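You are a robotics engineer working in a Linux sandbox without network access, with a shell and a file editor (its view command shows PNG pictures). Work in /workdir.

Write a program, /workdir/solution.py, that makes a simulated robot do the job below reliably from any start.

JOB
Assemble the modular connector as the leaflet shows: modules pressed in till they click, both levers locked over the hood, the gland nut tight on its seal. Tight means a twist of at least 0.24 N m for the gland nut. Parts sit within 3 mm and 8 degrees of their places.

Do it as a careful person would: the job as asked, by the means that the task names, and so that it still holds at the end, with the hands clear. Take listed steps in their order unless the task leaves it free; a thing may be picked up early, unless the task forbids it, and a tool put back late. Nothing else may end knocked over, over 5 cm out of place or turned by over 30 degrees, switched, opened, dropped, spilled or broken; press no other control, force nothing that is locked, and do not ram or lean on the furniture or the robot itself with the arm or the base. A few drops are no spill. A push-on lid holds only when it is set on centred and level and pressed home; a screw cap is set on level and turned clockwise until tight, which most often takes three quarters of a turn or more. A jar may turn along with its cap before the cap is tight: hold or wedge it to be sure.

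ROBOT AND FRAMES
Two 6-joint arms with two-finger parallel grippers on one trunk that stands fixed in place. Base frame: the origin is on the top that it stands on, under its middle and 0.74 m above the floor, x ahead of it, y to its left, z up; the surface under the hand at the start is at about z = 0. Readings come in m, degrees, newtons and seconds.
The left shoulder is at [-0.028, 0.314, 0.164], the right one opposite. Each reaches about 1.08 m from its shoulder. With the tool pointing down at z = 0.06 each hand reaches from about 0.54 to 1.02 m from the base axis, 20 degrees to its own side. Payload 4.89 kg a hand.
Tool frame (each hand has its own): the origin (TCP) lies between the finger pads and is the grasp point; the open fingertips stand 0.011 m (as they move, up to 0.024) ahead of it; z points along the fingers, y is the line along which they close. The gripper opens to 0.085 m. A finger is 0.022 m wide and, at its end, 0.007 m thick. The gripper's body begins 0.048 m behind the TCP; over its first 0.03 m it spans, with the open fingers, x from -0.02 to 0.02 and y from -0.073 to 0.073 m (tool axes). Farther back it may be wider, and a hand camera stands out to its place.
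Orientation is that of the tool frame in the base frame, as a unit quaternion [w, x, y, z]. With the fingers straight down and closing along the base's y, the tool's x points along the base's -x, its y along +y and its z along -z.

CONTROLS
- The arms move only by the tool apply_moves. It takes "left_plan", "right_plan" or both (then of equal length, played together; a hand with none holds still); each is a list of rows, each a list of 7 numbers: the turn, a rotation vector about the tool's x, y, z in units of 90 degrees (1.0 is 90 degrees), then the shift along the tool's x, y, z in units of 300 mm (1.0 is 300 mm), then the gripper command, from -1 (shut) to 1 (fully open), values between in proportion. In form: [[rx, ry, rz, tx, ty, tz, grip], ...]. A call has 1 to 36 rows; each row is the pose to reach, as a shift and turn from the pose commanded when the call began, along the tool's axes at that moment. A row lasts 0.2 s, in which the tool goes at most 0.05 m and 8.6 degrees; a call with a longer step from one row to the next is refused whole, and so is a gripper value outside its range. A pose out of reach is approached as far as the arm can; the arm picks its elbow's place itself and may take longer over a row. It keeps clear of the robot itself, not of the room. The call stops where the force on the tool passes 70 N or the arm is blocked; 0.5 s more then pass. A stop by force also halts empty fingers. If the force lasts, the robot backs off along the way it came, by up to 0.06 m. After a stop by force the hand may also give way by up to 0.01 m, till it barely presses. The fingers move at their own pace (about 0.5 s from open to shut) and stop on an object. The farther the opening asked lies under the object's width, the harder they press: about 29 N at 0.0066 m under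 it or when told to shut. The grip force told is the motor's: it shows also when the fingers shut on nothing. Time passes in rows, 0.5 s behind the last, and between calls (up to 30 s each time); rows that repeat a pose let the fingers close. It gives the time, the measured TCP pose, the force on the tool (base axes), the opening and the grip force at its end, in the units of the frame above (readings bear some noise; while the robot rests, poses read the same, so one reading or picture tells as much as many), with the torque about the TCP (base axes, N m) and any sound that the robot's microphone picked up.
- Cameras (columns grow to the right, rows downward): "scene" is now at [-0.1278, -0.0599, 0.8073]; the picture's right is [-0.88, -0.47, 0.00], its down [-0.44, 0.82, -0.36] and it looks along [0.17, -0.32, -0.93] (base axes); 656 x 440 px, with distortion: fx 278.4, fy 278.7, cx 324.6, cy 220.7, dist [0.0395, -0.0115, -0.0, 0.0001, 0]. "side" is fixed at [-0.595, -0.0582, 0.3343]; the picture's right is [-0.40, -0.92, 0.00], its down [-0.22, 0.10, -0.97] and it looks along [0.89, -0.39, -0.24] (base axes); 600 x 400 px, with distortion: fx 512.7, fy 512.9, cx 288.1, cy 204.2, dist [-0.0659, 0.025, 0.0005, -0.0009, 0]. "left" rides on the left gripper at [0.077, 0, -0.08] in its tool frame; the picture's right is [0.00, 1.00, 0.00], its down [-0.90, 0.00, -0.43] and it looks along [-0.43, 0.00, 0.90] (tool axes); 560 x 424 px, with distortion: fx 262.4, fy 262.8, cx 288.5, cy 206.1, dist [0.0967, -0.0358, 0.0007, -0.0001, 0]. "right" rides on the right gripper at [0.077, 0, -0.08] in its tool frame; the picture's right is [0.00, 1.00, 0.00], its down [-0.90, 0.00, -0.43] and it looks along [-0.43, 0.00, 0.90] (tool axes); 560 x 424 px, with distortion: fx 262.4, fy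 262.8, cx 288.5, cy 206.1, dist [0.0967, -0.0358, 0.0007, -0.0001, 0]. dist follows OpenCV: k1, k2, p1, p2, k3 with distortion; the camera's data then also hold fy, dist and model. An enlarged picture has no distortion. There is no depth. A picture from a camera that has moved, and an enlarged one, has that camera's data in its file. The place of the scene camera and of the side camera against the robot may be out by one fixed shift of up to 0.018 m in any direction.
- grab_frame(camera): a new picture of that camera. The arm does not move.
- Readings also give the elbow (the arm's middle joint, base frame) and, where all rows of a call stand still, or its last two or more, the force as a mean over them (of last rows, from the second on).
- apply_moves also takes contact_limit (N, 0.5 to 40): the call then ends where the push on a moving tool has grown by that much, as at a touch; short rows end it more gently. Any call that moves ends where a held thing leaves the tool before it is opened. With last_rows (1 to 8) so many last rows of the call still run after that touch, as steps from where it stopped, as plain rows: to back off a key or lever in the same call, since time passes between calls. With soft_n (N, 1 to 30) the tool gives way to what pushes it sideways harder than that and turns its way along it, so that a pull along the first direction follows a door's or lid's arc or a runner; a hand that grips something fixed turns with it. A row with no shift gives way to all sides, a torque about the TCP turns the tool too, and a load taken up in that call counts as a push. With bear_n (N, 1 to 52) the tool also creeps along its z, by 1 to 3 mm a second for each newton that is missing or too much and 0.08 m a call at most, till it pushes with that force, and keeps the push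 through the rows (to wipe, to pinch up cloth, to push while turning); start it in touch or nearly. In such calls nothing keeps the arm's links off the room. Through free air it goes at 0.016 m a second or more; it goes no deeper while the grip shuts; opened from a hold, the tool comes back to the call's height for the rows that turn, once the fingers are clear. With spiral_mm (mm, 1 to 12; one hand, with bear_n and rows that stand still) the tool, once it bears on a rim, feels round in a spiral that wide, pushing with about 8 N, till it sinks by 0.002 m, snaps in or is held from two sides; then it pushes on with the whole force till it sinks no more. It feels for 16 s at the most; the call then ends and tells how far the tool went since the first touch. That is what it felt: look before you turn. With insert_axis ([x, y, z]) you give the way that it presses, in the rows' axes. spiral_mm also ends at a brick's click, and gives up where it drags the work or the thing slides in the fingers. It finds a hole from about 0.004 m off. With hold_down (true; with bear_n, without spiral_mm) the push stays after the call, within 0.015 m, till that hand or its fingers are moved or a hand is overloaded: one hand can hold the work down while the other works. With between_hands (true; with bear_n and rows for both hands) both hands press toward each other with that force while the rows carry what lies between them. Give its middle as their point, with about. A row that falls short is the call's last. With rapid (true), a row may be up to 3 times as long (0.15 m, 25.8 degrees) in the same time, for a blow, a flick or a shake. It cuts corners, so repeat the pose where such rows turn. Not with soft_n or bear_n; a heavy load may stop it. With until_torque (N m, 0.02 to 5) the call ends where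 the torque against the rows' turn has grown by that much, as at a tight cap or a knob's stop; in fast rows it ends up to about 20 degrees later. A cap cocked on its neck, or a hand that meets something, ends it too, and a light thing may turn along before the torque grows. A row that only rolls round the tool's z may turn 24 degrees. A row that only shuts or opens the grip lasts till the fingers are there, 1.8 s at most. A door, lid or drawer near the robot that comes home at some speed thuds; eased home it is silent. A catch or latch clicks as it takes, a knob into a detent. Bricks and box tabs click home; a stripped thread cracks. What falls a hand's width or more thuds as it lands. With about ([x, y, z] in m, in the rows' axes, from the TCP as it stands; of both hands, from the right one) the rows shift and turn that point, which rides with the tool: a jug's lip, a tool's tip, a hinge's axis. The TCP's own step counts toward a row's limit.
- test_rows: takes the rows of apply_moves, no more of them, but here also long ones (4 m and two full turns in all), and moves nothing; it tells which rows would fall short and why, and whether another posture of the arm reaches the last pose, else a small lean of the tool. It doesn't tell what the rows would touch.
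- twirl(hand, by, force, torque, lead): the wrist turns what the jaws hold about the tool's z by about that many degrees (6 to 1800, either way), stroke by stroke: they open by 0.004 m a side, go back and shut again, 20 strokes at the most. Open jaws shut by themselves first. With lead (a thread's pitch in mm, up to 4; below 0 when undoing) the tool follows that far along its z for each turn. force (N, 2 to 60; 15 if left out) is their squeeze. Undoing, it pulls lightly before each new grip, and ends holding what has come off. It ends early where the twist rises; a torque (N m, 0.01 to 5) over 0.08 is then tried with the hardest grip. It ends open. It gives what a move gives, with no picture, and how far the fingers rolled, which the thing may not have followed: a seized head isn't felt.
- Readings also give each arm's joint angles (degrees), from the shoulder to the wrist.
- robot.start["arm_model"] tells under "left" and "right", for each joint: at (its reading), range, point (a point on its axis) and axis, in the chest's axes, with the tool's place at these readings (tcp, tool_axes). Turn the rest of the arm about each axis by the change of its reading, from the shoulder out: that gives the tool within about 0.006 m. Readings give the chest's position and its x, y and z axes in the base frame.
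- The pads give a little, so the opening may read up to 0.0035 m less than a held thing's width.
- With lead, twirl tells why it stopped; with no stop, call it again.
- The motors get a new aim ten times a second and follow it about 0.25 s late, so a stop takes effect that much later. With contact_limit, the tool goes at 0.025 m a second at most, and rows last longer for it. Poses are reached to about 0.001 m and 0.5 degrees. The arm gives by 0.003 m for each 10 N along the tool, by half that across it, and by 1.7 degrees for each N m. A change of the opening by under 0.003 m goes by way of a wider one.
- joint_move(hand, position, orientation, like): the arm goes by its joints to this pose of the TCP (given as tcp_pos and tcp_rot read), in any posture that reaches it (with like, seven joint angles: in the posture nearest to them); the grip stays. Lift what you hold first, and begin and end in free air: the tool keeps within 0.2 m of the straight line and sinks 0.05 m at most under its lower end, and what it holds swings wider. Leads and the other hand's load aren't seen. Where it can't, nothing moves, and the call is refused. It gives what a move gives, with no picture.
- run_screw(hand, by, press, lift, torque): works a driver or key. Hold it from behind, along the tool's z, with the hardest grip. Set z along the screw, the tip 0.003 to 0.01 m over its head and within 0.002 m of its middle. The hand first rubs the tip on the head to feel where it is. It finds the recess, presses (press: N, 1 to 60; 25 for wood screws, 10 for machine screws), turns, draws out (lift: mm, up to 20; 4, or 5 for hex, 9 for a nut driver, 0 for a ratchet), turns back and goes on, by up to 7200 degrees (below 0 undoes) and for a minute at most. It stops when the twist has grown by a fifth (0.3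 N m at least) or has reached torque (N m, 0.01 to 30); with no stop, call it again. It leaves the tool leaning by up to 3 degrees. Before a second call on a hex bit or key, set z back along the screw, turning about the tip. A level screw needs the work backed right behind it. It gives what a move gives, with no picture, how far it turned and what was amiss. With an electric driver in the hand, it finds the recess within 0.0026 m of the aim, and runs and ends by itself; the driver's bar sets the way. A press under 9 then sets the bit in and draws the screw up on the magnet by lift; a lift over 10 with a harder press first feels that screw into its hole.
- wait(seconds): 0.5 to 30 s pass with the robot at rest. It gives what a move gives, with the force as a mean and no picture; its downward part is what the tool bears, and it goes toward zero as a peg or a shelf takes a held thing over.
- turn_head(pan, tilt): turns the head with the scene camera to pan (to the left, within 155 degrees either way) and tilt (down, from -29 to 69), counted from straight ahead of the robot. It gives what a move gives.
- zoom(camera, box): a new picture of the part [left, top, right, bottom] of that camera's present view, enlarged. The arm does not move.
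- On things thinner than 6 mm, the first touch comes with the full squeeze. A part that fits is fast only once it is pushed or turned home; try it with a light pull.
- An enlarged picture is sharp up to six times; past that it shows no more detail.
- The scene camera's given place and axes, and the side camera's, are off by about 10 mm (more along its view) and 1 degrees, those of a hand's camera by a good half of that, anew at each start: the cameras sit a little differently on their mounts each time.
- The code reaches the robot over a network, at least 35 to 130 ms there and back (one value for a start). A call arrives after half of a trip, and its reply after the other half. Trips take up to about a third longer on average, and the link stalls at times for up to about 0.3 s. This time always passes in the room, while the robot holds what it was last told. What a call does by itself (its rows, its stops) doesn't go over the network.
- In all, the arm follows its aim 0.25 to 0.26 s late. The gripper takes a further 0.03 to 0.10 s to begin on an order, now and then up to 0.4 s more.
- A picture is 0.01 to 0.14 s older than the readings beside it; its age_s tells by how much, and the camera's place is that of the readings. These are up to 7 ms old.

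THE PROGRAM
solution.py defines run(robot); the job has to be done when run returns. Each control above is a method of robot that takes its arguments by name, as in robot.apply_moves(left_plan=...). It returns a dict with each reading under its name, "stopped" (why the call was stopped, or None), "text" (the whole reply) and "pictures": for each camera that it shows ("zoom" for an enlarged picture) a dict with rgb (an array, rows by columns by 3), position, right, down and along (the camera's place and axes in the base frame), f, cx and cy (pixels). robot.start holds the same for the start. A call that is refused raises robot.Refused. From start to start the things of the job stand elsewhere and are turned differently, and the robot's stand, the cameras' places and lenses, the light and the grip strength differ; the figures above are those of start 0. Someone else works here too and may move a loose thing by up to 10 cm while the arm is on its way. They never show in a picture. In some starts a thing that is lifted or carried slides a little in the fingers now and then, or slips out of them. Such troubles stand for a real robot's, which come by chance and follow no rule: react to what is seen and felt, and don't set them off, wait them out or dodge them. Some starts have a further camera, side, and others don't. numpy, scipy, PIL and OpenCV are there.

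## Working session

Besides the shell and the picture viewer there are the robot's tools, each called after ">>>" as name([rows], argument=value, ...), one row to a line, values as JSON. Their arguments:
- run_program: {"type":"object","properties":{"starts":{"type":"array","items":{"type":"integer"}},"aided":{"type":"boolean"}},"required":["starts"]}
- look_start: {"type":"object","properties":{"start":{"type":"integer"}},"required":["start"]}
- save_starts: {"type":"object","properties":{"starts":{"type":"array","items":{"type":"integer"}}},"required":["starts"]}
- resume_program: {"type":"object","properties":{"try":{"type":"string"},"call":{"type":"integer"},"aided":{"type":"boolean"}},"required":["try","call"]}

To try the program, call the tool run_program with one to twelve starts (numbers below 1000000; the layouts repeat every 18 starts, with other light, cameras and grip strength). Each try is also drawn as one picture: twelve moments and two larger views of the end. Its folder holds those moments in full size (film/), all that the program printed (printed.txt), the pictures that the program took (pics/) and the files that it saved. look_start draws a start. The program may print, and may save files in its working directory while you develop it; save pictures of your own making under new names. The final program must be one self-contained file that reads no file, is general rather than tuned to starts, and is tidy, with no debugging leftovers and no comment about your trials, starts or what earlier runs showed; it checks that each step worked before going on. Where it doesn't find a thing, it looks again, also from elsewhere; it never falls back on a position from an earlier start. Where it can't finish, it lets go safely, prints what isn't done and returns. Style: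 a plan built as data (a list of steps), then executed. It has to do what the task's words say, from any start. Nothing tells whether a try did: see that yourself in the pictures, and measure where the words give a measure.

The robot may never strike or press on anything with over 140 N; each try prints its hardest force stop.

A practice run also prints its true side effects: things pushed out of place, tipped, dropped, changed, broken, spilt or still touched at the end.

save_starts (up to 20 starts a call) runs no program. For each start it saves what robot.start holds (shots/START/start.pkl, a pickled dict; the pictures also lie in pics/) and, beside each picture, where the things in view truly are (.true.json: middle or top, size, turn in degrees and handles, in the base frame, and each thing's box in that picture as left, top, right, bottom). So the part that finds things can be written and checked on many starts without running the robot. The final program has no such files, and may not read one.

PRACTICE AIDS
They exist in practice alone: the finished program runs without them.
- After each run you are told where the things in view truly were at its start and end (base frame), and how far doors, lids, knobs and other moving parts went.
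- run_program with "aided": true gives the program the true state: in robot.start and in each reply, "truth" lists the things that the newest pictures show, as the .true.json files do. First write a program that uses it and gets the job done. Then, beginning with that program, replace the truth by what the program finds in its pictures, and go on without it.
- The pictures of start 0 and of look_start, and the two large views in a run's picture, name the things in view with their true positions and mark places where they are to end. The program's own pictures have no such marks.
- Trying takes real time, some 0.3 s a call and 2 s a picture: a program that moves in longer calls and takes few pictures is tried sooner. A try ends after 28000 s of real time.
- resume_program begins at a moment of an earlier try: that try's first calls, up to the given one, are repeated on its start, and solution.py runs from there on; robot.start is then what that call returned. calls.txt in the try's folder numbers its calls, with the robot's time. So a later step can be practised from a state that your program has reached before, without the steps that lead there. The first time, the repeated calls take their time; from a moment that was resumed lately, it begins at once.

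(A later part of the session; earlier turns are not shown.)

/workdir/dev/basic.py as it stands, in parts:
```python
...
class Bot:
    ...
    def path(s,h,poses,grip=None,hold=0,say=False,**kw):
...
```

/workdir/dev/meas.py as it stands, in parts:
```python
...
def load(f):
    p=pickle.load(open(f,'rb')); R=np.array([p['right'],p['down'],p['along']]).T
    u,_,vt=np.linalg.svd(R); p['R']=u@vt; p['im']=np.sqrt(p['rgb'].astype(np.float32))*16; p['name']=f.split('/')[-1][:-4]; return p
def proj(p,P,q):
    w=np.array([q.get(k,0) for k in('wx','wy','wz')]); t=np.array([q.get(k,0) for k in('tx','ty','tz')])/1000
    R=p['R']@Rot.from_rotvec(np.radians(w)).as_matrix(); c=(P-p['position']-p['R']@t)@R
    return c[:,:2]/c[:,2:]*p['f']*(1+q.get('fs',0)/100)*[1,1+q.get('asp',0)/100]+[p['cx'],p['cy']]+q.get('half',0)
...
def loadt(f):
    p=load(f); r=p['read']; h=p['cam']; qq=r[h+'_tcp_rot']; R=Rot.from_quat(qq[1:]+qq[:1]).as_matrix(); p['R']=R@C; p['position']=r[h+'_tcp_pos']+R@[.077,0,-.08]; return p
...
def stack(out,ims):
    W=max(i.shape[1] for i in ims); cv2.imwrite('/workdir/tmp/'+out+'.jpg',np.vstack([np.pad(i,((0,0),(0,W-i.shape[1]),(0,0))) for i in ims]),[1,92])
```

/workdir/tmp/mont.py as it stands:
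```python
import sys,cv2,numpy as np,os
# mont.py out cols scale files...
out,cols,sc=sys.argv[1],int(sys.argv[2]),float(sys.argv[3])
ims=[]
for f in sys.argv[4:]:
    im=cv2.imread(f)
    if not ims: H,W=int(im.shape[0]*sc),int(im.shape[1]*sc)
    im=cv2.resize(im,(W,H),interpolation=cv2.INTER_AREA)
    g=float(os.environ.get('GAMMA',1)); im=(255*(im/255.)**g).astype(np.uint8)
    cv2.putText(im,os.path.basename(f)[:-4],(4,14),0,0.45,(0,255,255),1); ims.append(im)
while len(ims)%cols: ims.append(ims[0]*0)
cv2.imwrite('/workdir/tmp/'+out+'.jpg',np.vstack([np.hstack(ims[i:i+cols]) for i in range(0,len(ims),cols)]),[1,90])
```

View /workdir/start0/pics/000_scene.png

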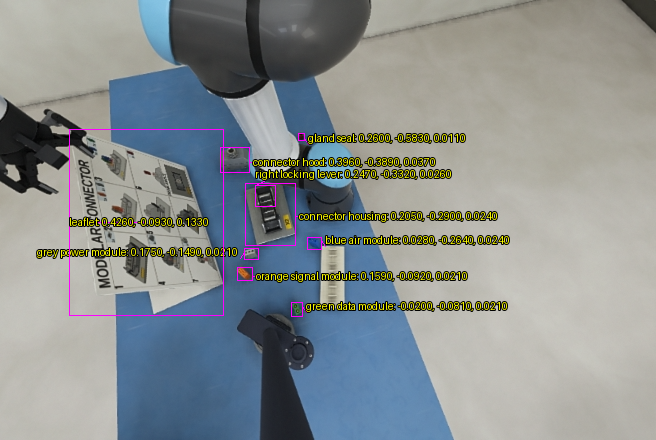

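View /workdir/start0/pics/000_side.png

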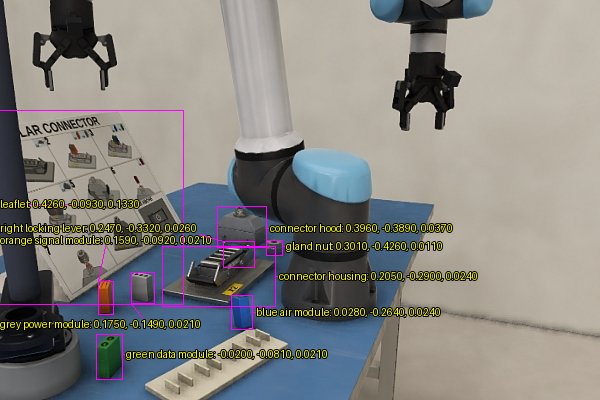

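View /workdir/tmp/scene_0.jpg

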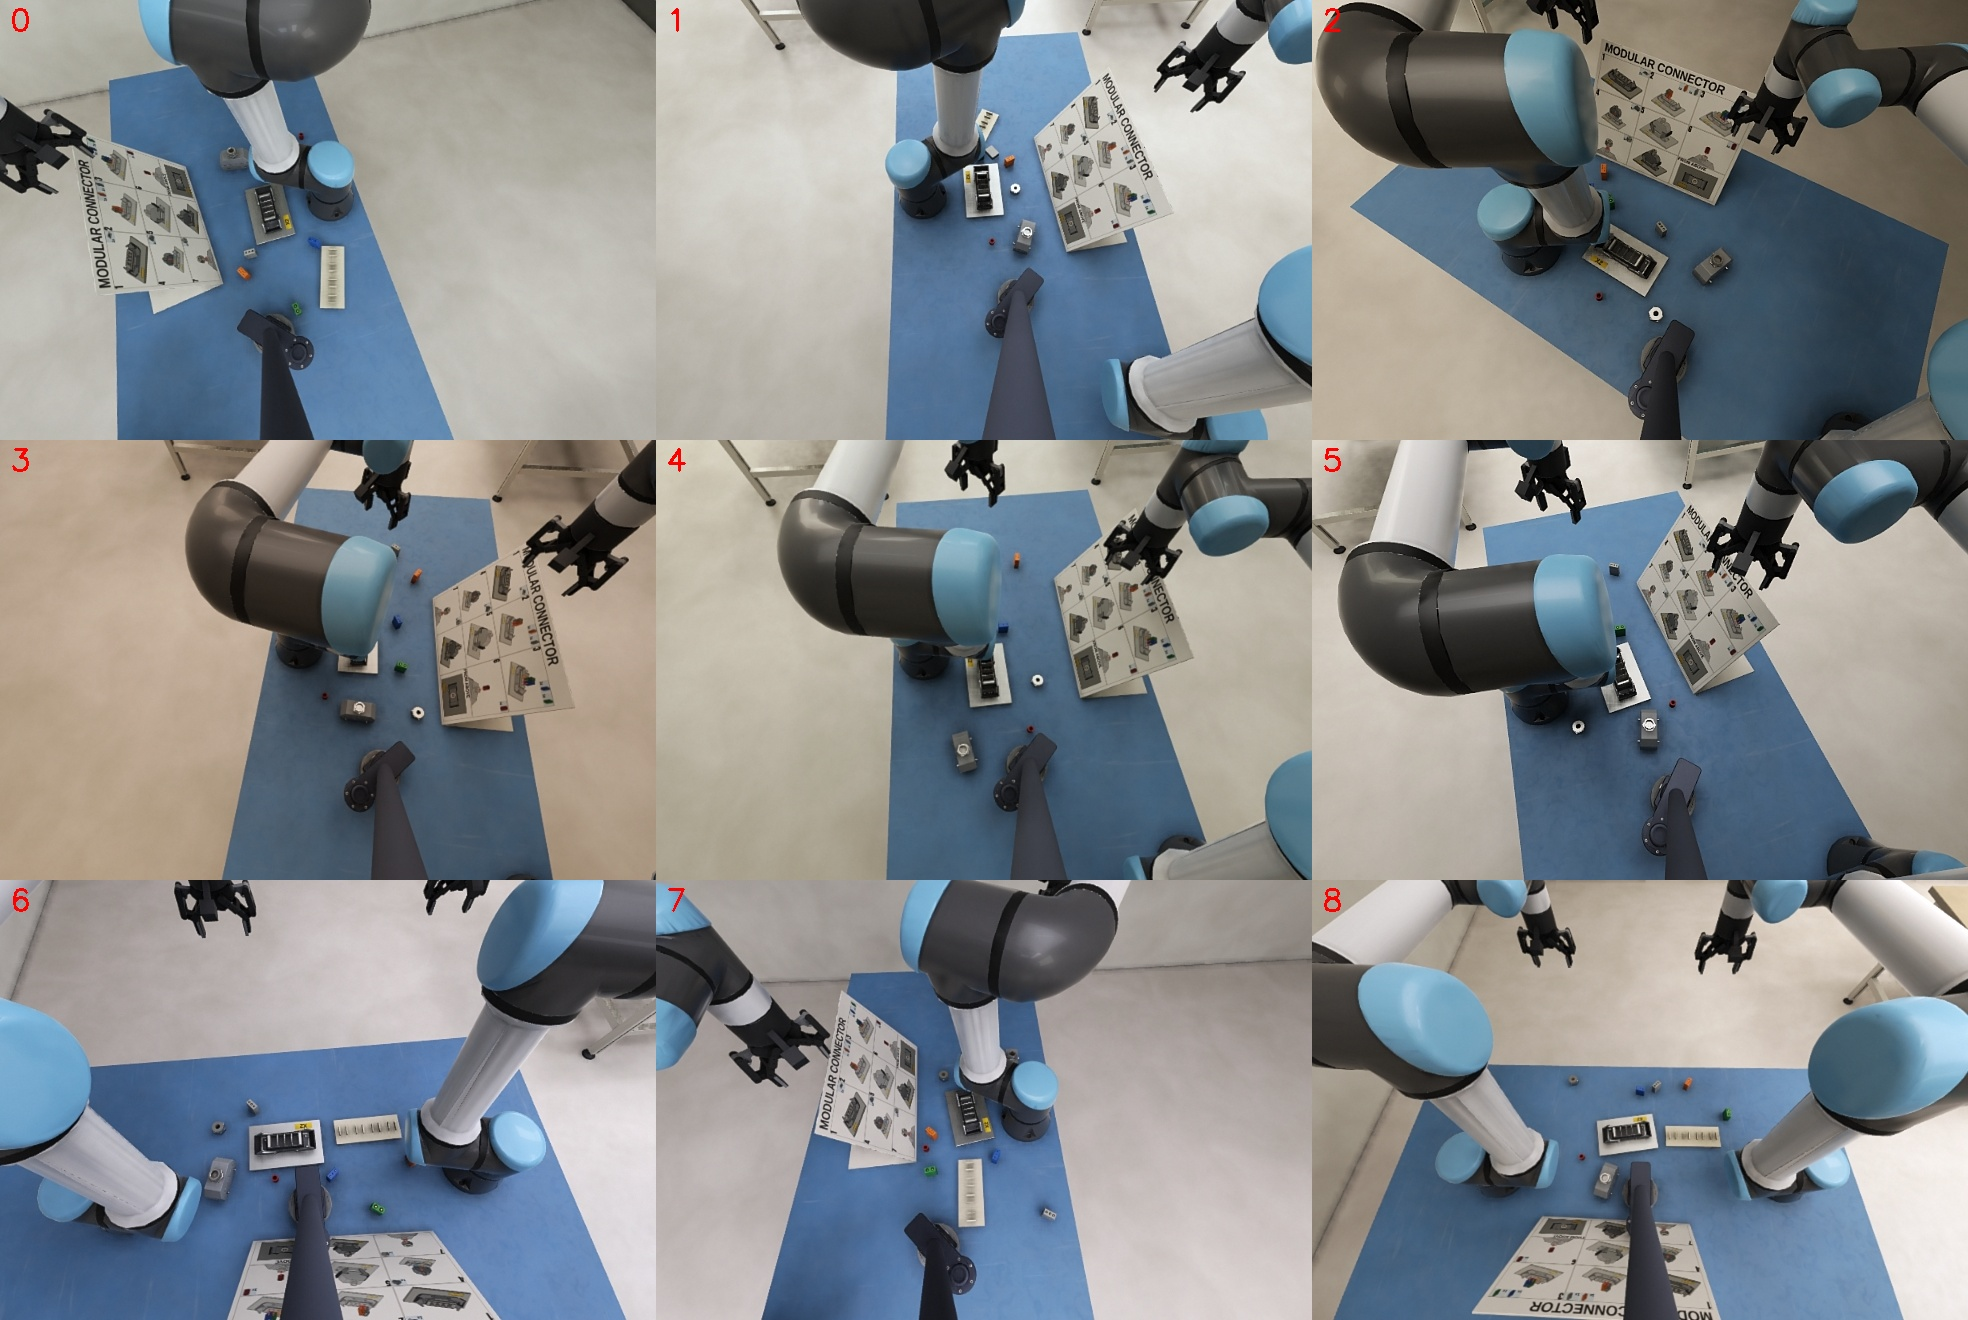

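```bash
cd /workdir; cat dev/meas.py; cat dev/e5b.py; cat dev/e6.py; python3 -c "
import pickle
s=pickle.load(open('shots/0/start.pkl','rb'))
for k,v in s.items():
    if k not in ('pictures','text'): print(k,v)
for c,p in s['pictures'].items(): print(c,{k:v for k,v in p.items() if k!='rgb'})
"; cat shots/0/pics/*scene.true.json | head -c 2500
```

```text
import numpy as np, cv2, pickle, glob
from scipy.spatial.transform import Rotation as Rot
from scipy.optimize import least_squares
from scipy.ndimage import gaussian_filter1d
def rz(d): return Rot.from_euler('z',d,degrees=True).as_matrix()
def load(f):
    p=pickle.load(open(f,'rb')); R=np.array([p['right'],p['down'],p['along']]).T
    u,_,vt=np.linalg.svd(R); p['R']=u@vt; p['im']=np.sqrt(p['rgb'].astype(np.float32))*16; p['name']=f.split('/')[-1][:-4]; return p
def proj(p,P,q):
    w=np.array([q.get(k,0) for k in('wx','wy','wz')]); t=np.array([q.get(k,0) for k in('tx','ty','tz')])/1000
    R=p['R']@Rot.from_rotvec(np.radians(w)).as_matrix(); c=(P-p['position']-p['R']@t)@R
    return c[:,:2]/c[:,2:]*p['f']*(1+q.get('fs',0)/100)*[1,1+q.get('asp',0)/100]+[p['cx'],p['cy']]+q.get('half',0)
def world(L,q): return (np.array(L,float)@rz(q['yaw']).T+[q['x'],q['y'],q.get('z',0)])/1000
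def samples(segs,n=12):
    segs=np.array(segs,float); t=np.linspace(0.12,0.88,n)[None,:,None]
    P=segs[:,:1]*(1-t)+segs[:,1:]*t; d=segs[:,1:]-segs[:,:1]; d=d/np.linalg.norm(d,axis=2,keepdims=True)
    return P.reshape(-1,3),(P+0.3*d).reshape(-1,3)
def fit(pics,model,q,free,reaches=(12,8,5,3,3),n=12):
    for reach in reaches:
        obs=[]
        for p in pics:
            A,B=samples(model(q,p),n); a=proj(p,world(A,q),q); b=proj(p,world(B,q),q)
            t=(b-a)/np.linalg.norm(b-a,axis=1,keepdims=True); nn=t[:,::-1]*[1,-1]
            s=np.arange(-reach-2,reach+2.01,0.25); prof=0
            for o in(-1.5,0,1.5):
                g=(a[:,None]+nn[:,None]*s[None,:,None]+o*t[:,None]).astype(np.float32)
                prof=prof+cv2.remap(p['im'],g[...,0],g[...,1],cv2.INTER_CUBIC,borderMode=cv2.BORDER_REPLICATE)/3
            gr=np.linalg.norm(gaussian_filter1d(prof,2,axis=1,order=1),axis=2)*4
            sc=gr*np.exp(-0.5*(s/reach)**2); sc[:,1:-1]*=(gr[:,1:-1]>=gr[:,2:])&(gr[:,1:-1]>=gr[:,:-2]); sc[:,[0,-1]]=0
            k=sc.argmax(1); H,W=p['im'].shape[:2]
            ok=(sc.max(1)>2.5)&(a[:,0]>3)&(a[:,0]<W-3)&(a[:,1]>3)&(a[:,1]<H-3)
            obs.append((a+nn*s[k][:,None],nn,ok))
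        def res(x):
            qq=dict(q,**dict(zip(free,x)))
            return np.concatenate([(((proj(p,world(samples(model(qq,p),n)[0],qq),qq)-e)*nn).sum(1))[ok] for p,(e,nn,ok) in zip(pics,obs)]+[0.02*(x-x0)])
        x0=np.array([q.get(k,0) for k in free],float)
        r=least_squares(res,x0,loss='cauchy',f_scale=reach/6,diff_step=None,max_nfev=15)
        q=dict(q,**dict(zip(free,r.x)))
    print({k:round(float(q[k]),2) for k in free},'med res',np.median(abs(r.fun)).round(2))
    return q
def draw(pics,model,q,out,cols=3,sc=1):
    ims=[]
    for p in pics:
        im=cv2.resize((255*(p['rgb'][:,:,::-1]/255)**0.7).astype(np.uint8),None,fx=sc,fy=sc)
        for s in model(q,p):
            u=((proj(p,world(s,q),q)+0.5)*sc-0.5)*16; cv2.line(im,tuple(u[0].astype(int)),tuple(u[1].astype(int)),(0,0,255),1,cv2.LINE_AA,4)
        ims.append(cv2.resize(im,(int(560*sc),int(420*sc))))
    while len(ims)%cols: ims.append(ims[0]*0)
    cv2.imwrite('/workdir/tmp/'+out+'.jpg',np.vstack([np.hstack(ims[i:i+cols]) for i in range(0,len(ims),cols)]))
def rect(x0,x1,y0,y1,z):
    c=[(x0,y0,z),(x1,y0,z),(x1,y1,z),(x0,y1,z)]; return [(c[i],c[(i+1)%4]) for i in range(4)]
def circ(r,z,n=36):
    r=r/np.cos(np.pi/n*0.8); c=[(r*np.cos(a),r*np.sin(a),z) for a in np.arange(n)*2*np.pi/n]; return [(c[i],c[(i+1)%n]) for i in range(n)]
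C=np.array([[0,1,0],[-0.9029,0,-0.43],[-0.43,0,0.9029]]).T
def loadt(f):
    p=load(f); r=p['read']; h=p['cam']; qq=r[h+'_tcp_rot']; R=Rot.from_quat(qq[1:]+qq[:1]).as_matrix(); p['R']=R@C; p['position']=r[h+'_tcp_pos']+R@[.077,0,-.08]; return p
def ortho(p,q,o,u,v,ur,vr,k=6,grid=10):
    a,b=np.meshgrid(np.arange(ur[0]*k,ur[1]*k)/k,np.arange(vr[1]*k,vr[0]*k,-1)/k)
    P=np.array(o)+a[...,None]*np.array(u)+b[...,None]*np.array(v)
    g=proj(p,world(P.reshape(-1,3),q),q).reshape(*a.shape,2).astype(np.float32)
    im=cv2.remap((255*(p['rgb'][:,:,::-1]/255)**0.7).astype(np.uint8),g[...,0],g[...,1],cv2.INTER_CUBIC)
    for x in range(-(-ur[0]//grid)*grid,ur[1],grid):
        cv2.putText(im,str(x),(int((x-ur[0])*k)-8,10),0,0.35,(0,0,255))
        for y in range(-(-vr[0]//grid)*grid,vr[1],grid):
            cv2.drawMarker(im,(int((x-ur[0])*k),int((vr[1]-y)*k)),(0,0,255),0,5)
            cv2.putText(im,str(y),(0,int((vr[1]-y)*k)+3),0,0.35,(0,0,255))
    return im
def stack(out,ims):
    W=max(i.shape[1] for i in ims); cv2.imwrite('/workdir/tmp/'+out+'.jpg',np.vstack([np.pad(i,((0,0),(0,W-i.shape[1]),(0,0))) for i in ims]),[1,92])
def run(robot):
    b=Bot(robot); h='right'
    c=np.array([0.1635,0.0552,0]); y=97.3; RH=rz(y)
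    for sg in (-1,1):
        lean=15
        R=RH@ry(sg*lean)@R0
        def tcp(x,z):
            corner=np.array([sg*0.011,0,0.024])
            return c+RH@[sg*x/1000,0,z/1000]-R@corner
        b.go(h,b.pose(h)[0]*[1,1,0]+[0,0,0.17],grip=-1)
        b.go(h,tcp(84,140),R); b.go(h,tcp(84,40),R); b.go(h,tcp(82,19),R,say=True,contact_limit=5)
        pts=[(78,19),(76,19.5)]
        for d in np.arange(4,51,3):
            s=7-3*d/50; a=np.radians(2.5+d)
            pts.append((28+46*np.cos(a)+3*0.966-s*0.259,24+46*np.sin(a)-3*0.259-s*0.966))
        pts+=[(56,56),(54,56)]
        b.path(h,[(tcp(*p),R) for p in pts],contact_limit=7,say=True)
        b.go(h,tcp(75,60),R); b.last['truth']=b.shot('scene','s')['truth']; tell(b,'lever'); tell(b,'housing')
def run(robot):
    b=Bot(robot); h='left'
    c=np.array([0.1637,0.0552,0]); y=97.3; RH=rz(y)
    p,R=b.pose(h)
    b.go(h,c+[0,0.0015,0.143],R); b.go(h,hold=5,bear_n=5,say=True); tell(b,'nut')
    b.go(h,grip=G(0.046),hold=1,say=True); tell(b,'nut')
    print(b.last['text'])
    R=R@rz(-150); z=0.140
    b.go(h,c+[0,0,z],R,say=True)
    for k in range(4):
        b.go(h,grip=-1,hold=1,say=True)
        for j in range(5):
            r=b.last=robot.apply_moves(left_plan=[[0,0,a/90,0,0,0,-1] for a in (10,20,30,40,50,60,60)],bear_n=5,until_torque=0.35)
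            b.say(h); tell(b,'nut')
            if r['stopped']: break
        del b.cmd[h]
        if r['stopped']:
            for j in range(6):
                r=b.last=robot.apply_moves(left_plan=[[0,0,a/90,0,0,0,-1] for a in (1,2,3,3,3)]); b.say(h); tell(b,'nut'); tell(b,'hous')
            break
        p,R=b.pose(h)
        b.go(h,grip=G(0.046),hold=1)
        b.go(h,c+[0,0,p[2]],R@rz(-150)); b.go(h,c+[0,0,p[2]],R@rz(-300),say=True)
    tell(b,'seal')
    b.shot('side','s_nut',[190,200,280,260])
stopped None
t 0.0
left_tcp_pos [0.4661, -0.0894, 0.3273]
left_tcp_rot [0.0, 0.0, 1.0, 0.0]
left_contact_force [0.3, -0.7, 0.4]
left_moment [-0.04, 0.03, -0.01]
left_grip_width 0.085
left_finger_force 0.1
left_joint angles [39.6, 20.0, 0.0, 69.1, 89.1, 90.0, 39.6]
left_elbow [0.1715, 0.3248, 0.5644]
right_tcp_pos [0.301, -0.7742, 0.2445]
right_tcp_rot [-0.001, 0.0, 1.0, 0.001]
right_contact_force [-0.6, 0.5, -0.1]
right_moment [0.01, -0.02, 0.0]
right_grip_width 0.0853
right_finger_force 0.1
right_joint angles [-74.0, -9.9, 0.0, 114.0, 104.1, 90.1, -73.9]
right_elbow [0.0491, -0.349, 0.5833]
chest position [-0.0, -0.0, 0.1638]
chest axes [[1.0, 0.0004, 0.0], [-0.0004, 1.0, 0.0], [0.0, 0.0, 1.0]]
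head pan, tilt [-61.7, 68.8]
arm_model {'left': {'at': [39.59, 20.03, 0.0, 69.06, 89.1, 90.0, 39.61], 'range': [[-170.0, 170.0], [-95.0, 112.0], [0.0, 0.0], [2.0, 164.0], [-66.0, 273.0], [-170.0, 170.0], [-175.0, 175.0]], 'point': [[0.06, 0.42, 0.0], [-0.0279, 0.3137, 0.0], [-0.0279, 0.3137, 0.0], [0.1677, 0.3218, 0.3993], [0.4698, 0.072, 0.4055], [0.3888, -0.0258, 0.4055], [0.4659, -0.0896, 0.3055]], 'axis': [[0.0, 0.0, -1.0], [0.6373, 0.7706, 0.0], [0.0, 0.0, 0.0], [0.6373, 0.7706, 0.0], [-0.6373, -0.7706, 0.0], [0.7706, -0.6373, 0.0001], [0.0, 0.0001, 1.0]], 'slides': [False, False, False, False, False, False, False], 'tcp': [0.4659, -0.0896, 0.1635], 'tool_axes': [[-1.0, -0.0003, 0.0], [-0.0003, 1.0, -0.0001], [0.0, -0.0001, -1.0]]}, 'right': {'at': [-73.97, -9.86, 0.0, 114.03, 104.08, 90.08, -73.94], 'range': [[-170.0, 170.0], [-95.0, 112.0], [0.0, 0.0], [2.0, 164.0], [-66.0, 273.0], [-170.0, 170.0], [-175.0, 175.0]], 'point': [[0.06, -0.42, 0.0], [0.1926, -0.3819, 0.0], [0.1926, -0.3819, 0.0], [0.0466, -0.3481, 0.4188], [0.1516, -0.7134, 0.3228], [0.2736, -0.6784, 0.3228], [0.3011, -0.7744, 0.2227]], 'axis': [[0.0, 0.0, 1.0], [0.9611, 0.2761, 0.0], [0.0, 0.0, 0.0], [0.9611, 0.2761, 0.0], [-0.9611, -0.2761, 0.0], [-0.2761, 0.9611, 0.0015], [-0.0018, 0.001, -1.0]], 'slides': [False, False, False, False, False, False, False], 'tcp': [0.3008, -0.7742, 0.0806], 'tool_axes': [[-1.0, 0.0005, 0.0018], [0.0005, 1.0, 0.001], [-0.0018, 0.001, -1.0]]}}
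scene {'position': array([-0.1278, -0.0599,  0.8073]), 'right': array([-0.8804, -0.4743,  0.    ]), 'down': array([-0.442 ,  0.8206, -0.3623]), 'along': array([ 0.1718, -0.319 , -0.932 ]), 'f': 278.4, 'cx': 324.6, 'cy': 220.7, 'fy': 278.7, 'dist': array([ 0.0395, -0.0115, -0.    ,  0.0001,  0.    ]), 'model': 'radial', 'age_s': 0.017}
right {'position': array([ 0.2247, -0.774 ,  0.3257]), 'right': array([-1.e-04,  1.e+00,  6.e-04]), 'down': array([ 9.037e-01, -2.000e-04,  4.282e-01]), 'along': array([ 4.282e-01,  7.000e-04, -9.037e-01]), 'f': 262.4, 'cx': 288.5, 'cy': 206.1, 'fy': 262.8, 'dist': array([ 0.0967, -0.0358,  0.0007, -0.0001,  0.    ]), 'model': 'radial', 'age_s': 0.027}
left {'position': array([ 0.3887, -0.0897,  0.4066]), 'right': array([-8.e-04,  1.e+00, -5.e-04]), 'down': array([0.9029, 0.001 , 0.43  ]), 'along': array([ 4.300e-01, -1.000e-04, -9.029e-01]), 'f': 262.4, 'cx': 288.5, 'cy': 206.1, 'fy': 262.8, 'dist': array([ 0.0967, -0.0358,  0.0007, -0.0001,  0.    ]), 'model': 'radial', 'age_s': 0.017}
side {'position': array([-0.595 , -0.0582,  0.3343]), 'right': array([-0.4002, -0.9164,  0.    ]), 'down': array([-0.224 ,  0.0978, -0.9697]), 'along': array([ 0.8886, -0.3881, -0.2444]), 'f': 512.7, 'cx': 288.1, 'cy': 204.2, 'fy': 512.9, 'dist': array([-0.0659,  0.025 ,  0.0005, -0.0009,  0.    ]), 'model': 'radial', 'age_s': 0.101}
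{"time_s": 0.0, "things": [{"name": "connector housing", "centre": [0.205, -0.29, 0.024], "size": [0.19, 0.12, 0.047], "yaw": -45.0, "tilt": 0, "foot_top_z": [0.0, 0.047], "box": [245, 183, 295, 245]}, {"name": "connector hood", "centre": [0.396, -0.389, 0.037], "size": [0.094, 0.055, 0.074], "yaw": -142.0, "tilt": 0, "foot_top_z": [0.0, 0.074], "box": [220, 147, 249, 172]}, {"name": "gland seal", "centre": [0.26, -0.583, 0.011], "size": [0.016, 0.016, 0.021], "yaw": -137.0, "tilt": 0, "foot_top_z": [0.0, 0.021], "box": [298, 133, 304, 140]}, {"name": "grey power module", "centre": [0.175, -0.149, 0.021], "size": [0.015, 0.03, 0.042], "yaw": -45.0, "tilt": 0, "foot_top_z": [0.0, 0.042], "box": [244, 248, 258, 259]}, {"name": "orange signal module", "centre": [0.159, -0.092, 0.021], "size": [0.015, 0.03, 0.042], "yaw": 76.0, "tilt": 0, "foot_top_z": [0.0, 0.042], "box": [237, 267, 252, 280]}, {"name": "green data module", "centre": [-0.02, -0.081, 0.021], "size": [0.015, 0.03, 0.042], "yaw": -124.0, "tilt": 0, "foot_top_z": [0.0, 0.042], "box": [291, 302, 302, 316]}, {"name": "blue air module", "centre": [0.028, -0.264, 0.024], "size": [0.015, 0.03, 0.042], "yaw": -86.0, "tilt": 17, "foot_top_z": [0.0, 0.049], "box": [307, 237, 321, 249]}, {"name": "gland nut", "centre": [0.301, -0.426, 0.011], "size": [0.03, 0.035, 0.022], "yaw": -110.0, "tilt": 0, "foot_top_z": [0.0, 0.023]}, {"name": "leaflet", "centre": [0.426, -0.093, 0.133], "size": [0.42, 0.193, 0.265], "yaw": -37.0, "tilt": 0, "foot_top_z": [0.0, 0.265], "box": [69, 129, 223, 315]}, {"name": "right locking lever", "centre": [0.247, -0.332, 0.026], "handles": [[0.256, -0.34, 0.025]], "moves": "turns", "axis": [0.71, 0.71, 0.0], "pivot": [0.225, -0.31, 0.024], "now": 50.0, "shut_open": [0.0, 50.0], "box": [255, 185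, 275, 206]}]}
```

```bash
mkdir -p /workdir/src; cd /workdir; cat > src/00_head.py <<'EOF'
"""Assemble the modular connector: four modules, hood, two levers, gland seal, gland nut.

Lengths are in metres unless a table says mm, angles in degrees, poses are 4x4 matrices.
"""
import itertools
from dataclasses import dataclass, field

import cv2
import numpy as np
from scipy import ndimage
from scipy.optimize import least_squares
from scipy.sparse.csgraph import dijkstra
from scipy.spatial import ConvexHull
from scipy.spatial.transform import Rotation

MM = 0.001
X, Y, Z = np.eye(3)


class Setback(Exception):
    """A step did not work out; it may be tried again."""


# ---------------------------------------------------------------- poses

def shift(x=0.0, y=0.0, z=0.0):
    offset = np.stack(np.broadcast_arrays(x, y, z), -1)
    pose = np.tile(np.eye(4), offset.shape[:-1] + (1, 1))
    pose[..., :3, 3] = offset
    return pose


def turn(axis, degrees=1.0):
    vector = np.radians(np.asarray(degrees, float)[..., None] * axis)
    pose = np.tile(np.eye(4), vector.shape[:-1] + (1, 1))
    pose[..., :3, :3] = Rotation.from_rotvec(vector.reshape(-1, 3)).as_matrix().reshape(vector.shape + (3,))
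    return pose


def nudge(step):
    """The pose of a small step: three shifts in mm and a rotation vector in degrees."""
    step = np.asarray(step, float)
    pose = turn(step[..., 3:])
    pose[..., :3, 3] = step[..., :3] * MM
    return pose


def inv(pose):
    return np.linalg.inv(pose)


def carry(pose, points):
    """Points of a frame, expressed in the frame that its pose is given in."""
    return points @ np.swapaxes(pose[..., :3, :3], -1, -2) + pose[..., None, :3, 3]


def norm(vectors):
    return np.linalg.norm(vectors, axis=-1)


def unit(vectors):
    return vectors / np.maximum(norm(vectors), 1e-12)[..., None]


def rotvec(pose):
    return np.degrees(Rotation.from_matrix(pose[..., :3, :3]).as_rotvec())


def gap(a, b):
    """Distance and angle between two poses."""
    step = inv(a) @ b
    return norm(step[..., :3, 3]), norm(rotvec(step))


def blend(a, b, share):
    """Poses on the straight way from a to b."""
    step = inv(a) @ b
    return a @ nudge(np.multiply.outer(share, np.r_[step[:3, 3] / MM, rotvec(step)]))


def tilt_of(pose):
    return np.degrees(np.arccos(np.clip(pose[..., 2, 2], -1, 1)))


def yaw_of(pose):
    return np.degrees(np.arctan2(pose[..., 1, 0], pose[..., 0, 0]))


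DOWN = turn(Y, 180)
EOF
cat > tmp/kin0.py <<'EOF'
exec(open('/workdir/src/00_head.py').read())
import pickle,glob
def fk(q,side):
    q0,q1,_,q3,q4,q5,q6=q
    T=shift(0.06,-0.42,0.1638)@turn(Z,q0)@turn(Y,q1)@shift(0,0,0.425)@turn(Y,q3)@shift(0,0.134,0.392)@turn(Y,-q4)@shift(0.1,0,0)@turn(X,90-q5)@DOWN@turn(Z,q6)@shift(z=0.242)
    M=np.diag([1,side,1,1.]); return M@T@M
for f in sorted(glob.glob('/workdir/runs/00[46]*/*.pkl'))[::3]+glob.glob('/workdir/shots/1*/start.pkl')[:4]:
    p=pickle.load(open(f,'rb')); r=p.get('read',p)
    for h,s in(('right',1),('left',-1)):
        T=fk(r[h+'_joint angles'],s); qq=r[h+'_tcp_rot']; M=shift(*r[h+'_tcp_pos']); M[:3,:3]=Rotation.from_quat(qq[1:]+qq[:1]).as_matrix()
        print(f[-22:],h,np.round((T-M)[:3,3]*1000,1),gap(T,M)[1].round(2),r[h+'_joint angles'])
EOF
python3 tmp/kin0.py | head -40; ls runs/006_start17 runs/004_start12 runs/011_start17
```

```text
/004_start12/blue0.pkl right [-0.  -0.2  0.1] 0.07 [42.2, -20.2, 0.0, 142.1, 121.2, 90.0, 12.1]
/004_start12/blue0.pkl left [-0.2  0.2 -0.3] 0.0 [5.2, -4.5, 0.0, 95.2, 90.7, 90.0, 5.2]
s/004_start12/full.pkl right [-0.2 -0.  -0.3] 0.09 [59.6, 9.7, 0.0, 103.1, 98.1, 85.6, 16.5]
s/004_start12/full.pkl left [0.2 0.1 0.6] 0.1 [5.2, -4.5, 0.0, 95.1, 90.7, 90.0, 5.2]
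004_start12/green2.pkl right [-0.4  0.3 -0.5] 0.11 [29.5, 14.2, 0.0, 107.5, 110.1, 81.0, -141.5]
004_start12/green2.pkl left [-0.2  0.2 -0.3] 0.0 [5.2, -4.5, 0.0, 95.2, 90.7, 90.0, 5.2]
/004_start12/hous2.pkl right [ 0.4 -0.2 -0.1] 0.14 [58.5, 6.6, 0.0, 117.1, 121.5, 86.5, -121.5]
/004_start12/hous2.pkl left [-0.2  0.2 -0.3] 0.0 [5.2, -4.5, 0.0, 95.2, 90.7, 90.0, 5.2]
/004_start12/hous5.pkl right [-0.3  0.4  0.1] 0.08 [69.0, 21.5, 0.0, 92.8, 91.1, 99.9, -21.9]
/004_start12/hous5.pkl left [-0.2  0.2 -0.3] 0.0 [5.2, -4.5, 0.0, 95.2, 90.7, 90.0, 5.2]
s/004_start12/nut0.pkl right [-0.   0.4  0.1] 0.12 [45.9, 5.7, 0.0, 123.8, 128.9, 89.8, 15.8]
s/004_start12/nut0.pkl left [-0.2  0.2 -0.3] 0.0 [5.2, -4.5, 0.0, 95.2, 90.7, 90.0, 5.2]
04_start12/orange0.pkl right [ 0.3 -0.3 -0.2] 0.05 [26.9, -13.9, 0.0, 142.5, 127.9, 90.1, -3.3]
04_start12/orange0.pkl left [-0.2  0.2 -0.3] 0.0 [5.2, -4.5, 0.0, 95.2, 90.7, 90.0, 5.2]
/004_start12/seal0.pkl right [ 0.  -0.3  0.1] 0.04 [56.9, 26.0, 0.0, 96.4, 121.9, 89.7, 26.7]
/004_start12/seal0.pkl left [-0.2  0.2 -0.3] 0.0 [5.2, -4.5, 0.0, 95.2, 90.7, 90.0, 5.2]
6_start17/fing-0.3.pkl right [ 0.2 -0.1 -0.5] 0.05 [52.1, 12.7, 0.0, 98.0, 110.8, 90.1, -37.7]
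6_start17/fing-0.3.pkl left [ 0.   0.2 -0.1] 0.07 [-159.8, -7.8, 0.0, 96.6, 89.0, 90.1, 0.3]
/006_start17/fing1.pkl right [ 0.2 -0.1 -0.6] 0.05 [52.1, 12.7, 0.0, 98.0, 110.8, 90.1, -37.7]
/006_start17/fing1.pkl left [ 0.   0.2 -0.1] 0.07 [-159.8, -7.8, 0.0, 96.6, 89.0, 90.1, 0.3]
/006_start17/grey2.pkl right [-0.   0.1  0. ] 0.11 [22.4, 5.2, 0.0, 117.8, 110.3, 82.3, -148.7]
/006_start17/grey2.pkl left [ 0.   0.2 -0.1] 0.11 [-159.8, -7.8, 0.0, 96.6, 89.0, 90.1, 0.3]
/006_start17/hood2.pkl right [-0.7  0.2 -0.2] 0.17 [55.5, 37.1, 0.0, 68.1, 98.8, 76.9, -115.2]
/006_start17/hood2.pkl left [ 0.   0.2 -0.1] 0.07 [-159.8, -7.8, 0.0, 96.6, 89.0, 90.1, 0.3]
/006_start17/hous0.pkl right [-0.2  0.1  0.3] 0.09 [63.4, 4.1, 0.0, 117.7, 124.4, 94.4, -120.8]
/006_start17/hous0.pkl left [ 0.   0.2 -0.2] 0.07 [-159.8, -7.8, 0.0, 96.6, 89.0, 90.1, 0.3]
/006_start17/mast0.pkl right [ 0.4  0.1 -0.4] 0.1 [63.3, -10.6, 0.0, 113.3, 97.8, 92.6, -26.5]
/006_start17/mast0.pkl left [ 0.   0.2 -0.1] 0.07 [-159.8, -7.8, 0.0, 96.6, 89.0, 90.1, 0.3]
/006_start17/mast3.pkl right [-0.2 -0.1 -0.8] 0.09 [66.1, 10.6, 0.0, 96.0, 83.9, 79.3, -156.2]
/006_start17/mast3.pkl left [ 0.   0.2 -0.1] 0.07 [-159.8, -7.8, 0.0, 96.6, 89.0, 90.1, 0.3]
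start17/scene_hood.pkl right [-0.  -0.1 -0.4] 0.13 [51.7, 10.1, 0.0, 93.2, 103.3, 90.1, -38.1]
start17/scene_hood.pkl left [ 0.   0.2 -0.1] 0.07 [-159.8, -7.8, 0.0, 96.6, 89.0, 90.1, 0.3]
/006_start17/seal1.pkl right [-0.4  0.1 -0.9] 0.15 [76.7, 51.7, 0.0, 35.9, 66.8, 96.5, -11.0]
/006_start17/seal1.pkl left [ 0.   0.2 -0.1] 0.07 [-159.8, -7.8, 0.0, 96.6, 89.0, 90.1, 0.3]
dir/shots/17/start.pkl right [ 0.2 -0.3 -0. ] 0.0 [18.9, 11.2, 0.0, 91.9, 103.1, 90.0, 18.9]
dir/shots/17/start.pkl left [-0.3  0.3 -0.1] 0.0 [-1.3, 4.5, 0.0, 88.6, 93.1, 90.0, -1.3]
dir/shots/11/start.pkl right [0.4 0.1 0.3] 0.15 [33.4, 13.4, 0.0, 86.1, 99.5, 90.0, 33.5]
dir/shots/11/start.pkl left [-0.3 -0.2  0.2] 0.0 [-75.4, -13.5, 0.0, 108.1, 94.6, 90.0, -75.4]
dir/shots/14/start.pkl right [-0.  -0.3 -0.2] 0.0 [39.8, 6.3, 0.0, 86.9, 93.2, 90.0, 39.8]
dir/shots/14/start.pkl left [ 0.  -0.  -0.5] 0.0 [-34.0, -21.0, 0.0, 110.6, 89.6, 90.0, -34.0]
runs/004_start12:
blue0.pkl
blue0.png
blue1.pkl
blue1.png
blue2.pkl
blue2.png
cal.pk
cal2.pk
calls.txt
film
film.png
full.pkl
full.png
green0.pkl
green0.png
green1.pkl
green1.png
green2.pkl
green2.png
hous0.pkl
hous0.png
hous1.pkl
hous1.png
hous2.pkl
hous2.png
hous3.pkl
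hous3.png
hous4.pkl
hous4.png
hous5.pkl
hous5.png
hous6.pkl
hous6.png
hous7.pkl
hous7.png
nut0.pkl
nut0.png
nut1.pkl
nut1.png
nut2.pkl
nut2.png
orange0.pkl
orange0.png
orange1.pkl
orange1.png
orange2.pkl
orange2.png
pics
printed.txt
seal0.pkl
seal0.png
seal1.pkl
seal1.png
seal2.pkl
seal2.png
solution.py

runs/006_start17:
cal.pk
cal2.pk
calls.txt
film
film.png
fing-0.3.pkl
fing-0.3.png
fing-1.pkl
fing-1.png
fing0.3.pkl
fing0.3.png
fing1.pkl
fing1.png
grey0.pkl
grey0.png
grey1.pkl
grey1.png
grey2.pkl
grey2.png
hood0.pkl
hood0.png
hood1.pkl
hood1.png
hood2.pkl
hood2.png
hood3.pkl
hood3.png
hood4.pkl
hood4.png
hous0.pkl
hous0.png
hous1.pkl
hous1.png
hous2.pkl
hous2.png
log.txt
mast0.pkl
mast0.png
mast1.pkl
mast1.png
mast2.pkl
mast2.png
mast3.pkl
mast3.png
pics
printed.txt
scene.pkl
scene.png
scene_grey.pkl
scene_grey.png
scene_hood.pkl
scene_hood.png
scene_seal.pkl
scene_seal.png
seal0.pkl
seal0.png
seal1.pkl
seal1.png
seal2.pkl
seal2.png
side.pkl
side.png
solution.py

runs/011_start17:
calls.txt
film
film.png
held_nut.pkl
held_nut.png
held_seal.pkl
held_seal.png
in_seal.pkl
in_seal.png
log.txt
pics
printed.txt
s.pkl
s.png
s_done.pkl
s_done.png
s_nut.pkl
s_nut.png
solution.py
```

```bash
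cd /workdir; GAMMA=0.6 python3 tmp/mont.py a 3 1 runs/006_start17/mast?.png runs/006_start17/fing1.png runs/006_start17/side.png
```

```text
(no output)
```

View /workdir/tmp/a.jpg

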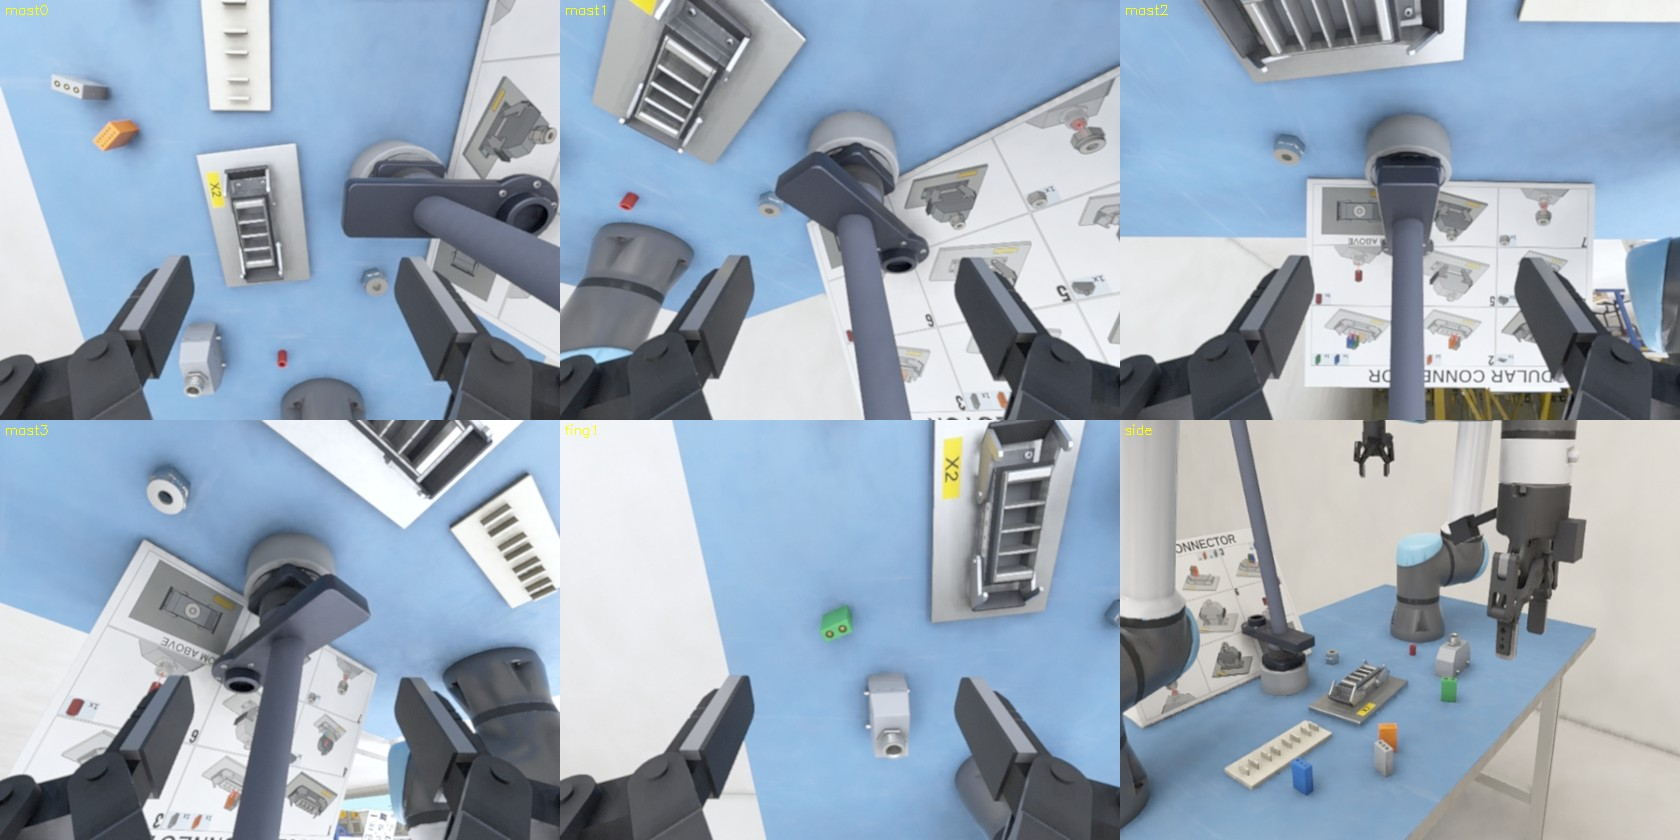

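```bash
cd /workdir; cat > tmp/m5.py <<'EOF'
import sys; sys.path.insert(0,'dev')
from meas import *
q=pickle.load(open('runs/006_start17/cal2.pk','rb')); print(q)
P=[loadt(f'runs/006_start17/mast{i}.pkl') for i in range(4)]
def tri(obs):
    r=least_squares(lambda x:np.concatenate([proj(P[i],x[None],q)[0]-np.array(u) for i,u in obs.items()]),[0,0,0.05]); print(np.round(r.x*1000,1),np.round(r.fun,1))
tri({0:(343,178),1:(803-560,150),2:(1438-1120,186),3:(368,597-420)})  # plate front corner y-
tri({0:(343,237),1:(775-560,190),2:(1378-1120,186),3:(338,572-420)})
tri({0:(530,215),1:(900-560,264),3:(241,682-420)}) # ring
tri({0:(428,208),1:(855-560,226),2:(1409-1120,222),3:(286,646-420)}) # pole foot
tri({1:(805-560,220),2:(1308-1120,179),3:(146,539-420)}) # leaflet corner
for p in P: print(p['position'])
EOF
python3 tmp/m5.py; python3 - <<'EOF'
import pickle,glob,numpy as np
for i in [0,1,2,3,6,8,12,15,17,18,19,20]:
    s=pickle.load(open(f'/workdir/shots/{i}/start.pkl','rb')); print(i,s['head pan, tilt'],s['pictures']['scene']['position'],s['pictures']['scene']['along'],s['chest position'],s['pictures'].get('side',{}).get('position'))
EOF
```

```text
{'x': np.float64(163.4856242853688), 'y': np.float64(55.155825716639555), 'yaw': 97.3, 'a': np.float64(94.61121225740159), 'b': np.float64(59.49284049729589), 'h': np.float64(9.16619323913906), 'l0': np.float64(-72.94855650482859), 'l1': np.float64(-27.30346438838973), 'm0': np.float64(-52.627655484346775), 'm1': np.float64(-37.30961802815593), 'lh': 10.2, 'wx': np.float64(-0.35417079081794356), 'wy': np.float64(0.0807245417877765), 'wz': np.float64(-0.5054460068290213), 'tx': np.float64(-3.0591417882130774), 'ty': np.float64(1.580898148685075), 'tz': np.float64(1.6707430650390882), 'ga': np.float64(47.0542706218139), 'gb': np.float64(21.463287865383954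), 'gh': np.float64(39.670538000660855), 'half': -0.5}
[ 77.  -22.3  98.9] [ -1.7   6.4   6.6   4.9  -2.8 -13.2   4.3   8.1]
[ 75.2  24.7 104.1] [-2.7 -2.5 -4.9 -1.3 -0.8 -7.1 -5.5 10.4]
[-83.9  -0.8 115. ] [-0.5  0.5  0.5 -1.3 -0.6  1.4]
[ -3.5  -1.  106. ] [ 3.1  2.5 -0.3 -3.3 -0.8  1.3  2.5 -1.1]
[-64.  142.6   5.9] [ 0.6  2.1 -0.2 -1.4  0.5 -0.2]
[ 0.12166342 -0.09145612  0.33342871]
[ 0.16042791 -0.13160884  0.25475061]
[ 0.25894524 -0.00238794  0.22944781]
[0.1599433  0.13464045 0.25250671]
0 [-61.7, 68.8] [-0.1278 -0.0599  0.8073] [ 0.1718 -0.319  -0.932 ] [-0.0, -0.0, 0.1638] [-0.595  -0.0582  0.3343]
1 [40.1, 68.8] [-0.1081  0.0437  0.8073] [ 0.2772  0.2334 -0.932 ] [0.0004, -0.0002, 0.1639] [-0.7815 -0.2073  0.4672]
2 [29.6, 63.0] [-0.092   0.0386  0.8147] [ 0.3954  0.2243 -0.8907] [-0.0001, 0.0001, 0.1639] [ 0.3442 -0.59    0.3311]
3 [50.3, 66.9] [-0.1145  0.0547  0.8095] [ 0.2501  0.3012 -0.9202] [-0.0, 0.0, 0.1639] [0.5525 1.1312 0.3674]
6 [-6.7, 65.2] [-0.0862 -0.0087  0.8118] [ 0.4168 -0.0491 -0.9077] [0.0, 0.0002, 0.164] [0.6544 0.6885 0.5364]
8 [0.5, 65.0] [-8.54e-02  7.00e-04  8.12e-01] [ 0.422   0.0038 -0.9066] [0.0001, 0.0001, 0.164] [ 0.6075 -0.7928  0.4028]
12 [18.1, 70.1] [-0.0978  0.0203  0.8058] [ 0.3241  0.106  -0.9401] [-0.0001, 0.0002, 0.1642] [ 0.8656 -0.6084  0.3125]
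15 [9.6, 63.4] [-0.0836  0.0129  0.8141] [ 0.4418  0.0748 -0.894 ] [0.0, 0.0001, 0.1639] [ 0.7623 -0.4187  0.3276]
17 [27.8, 66.3] [-0.096   0.0337  0.8103] [ 0.3555  0.1873 -0.9157] [-0.0002, -0.0001, 0.1641] [ 0.7442 -0.6199  0.4284]
18 [-40.8, 66.5] [-0.1055 -0.0471  0.8102] [ 0.3023 -0.261  -0.9168] [-0.0002, -0.0002, 0.164] [-0.9607 -0.1112  0.4222]
19 [29.9, 61.7] [-0.0904  0.04    0.8164] [ 0.4102  0.2361 -0.8809] [0.0001, 0.0, 0.1641] [1.0212 0.6117 0.5088]
20 [36.6, 64.1] [-0.0988  0.0454  0.8131] [ 0.3504  0.26   -0.8998] [-0.0, -0.0001, 0.164] [-0.1943 -0.3889  0.5444]
```

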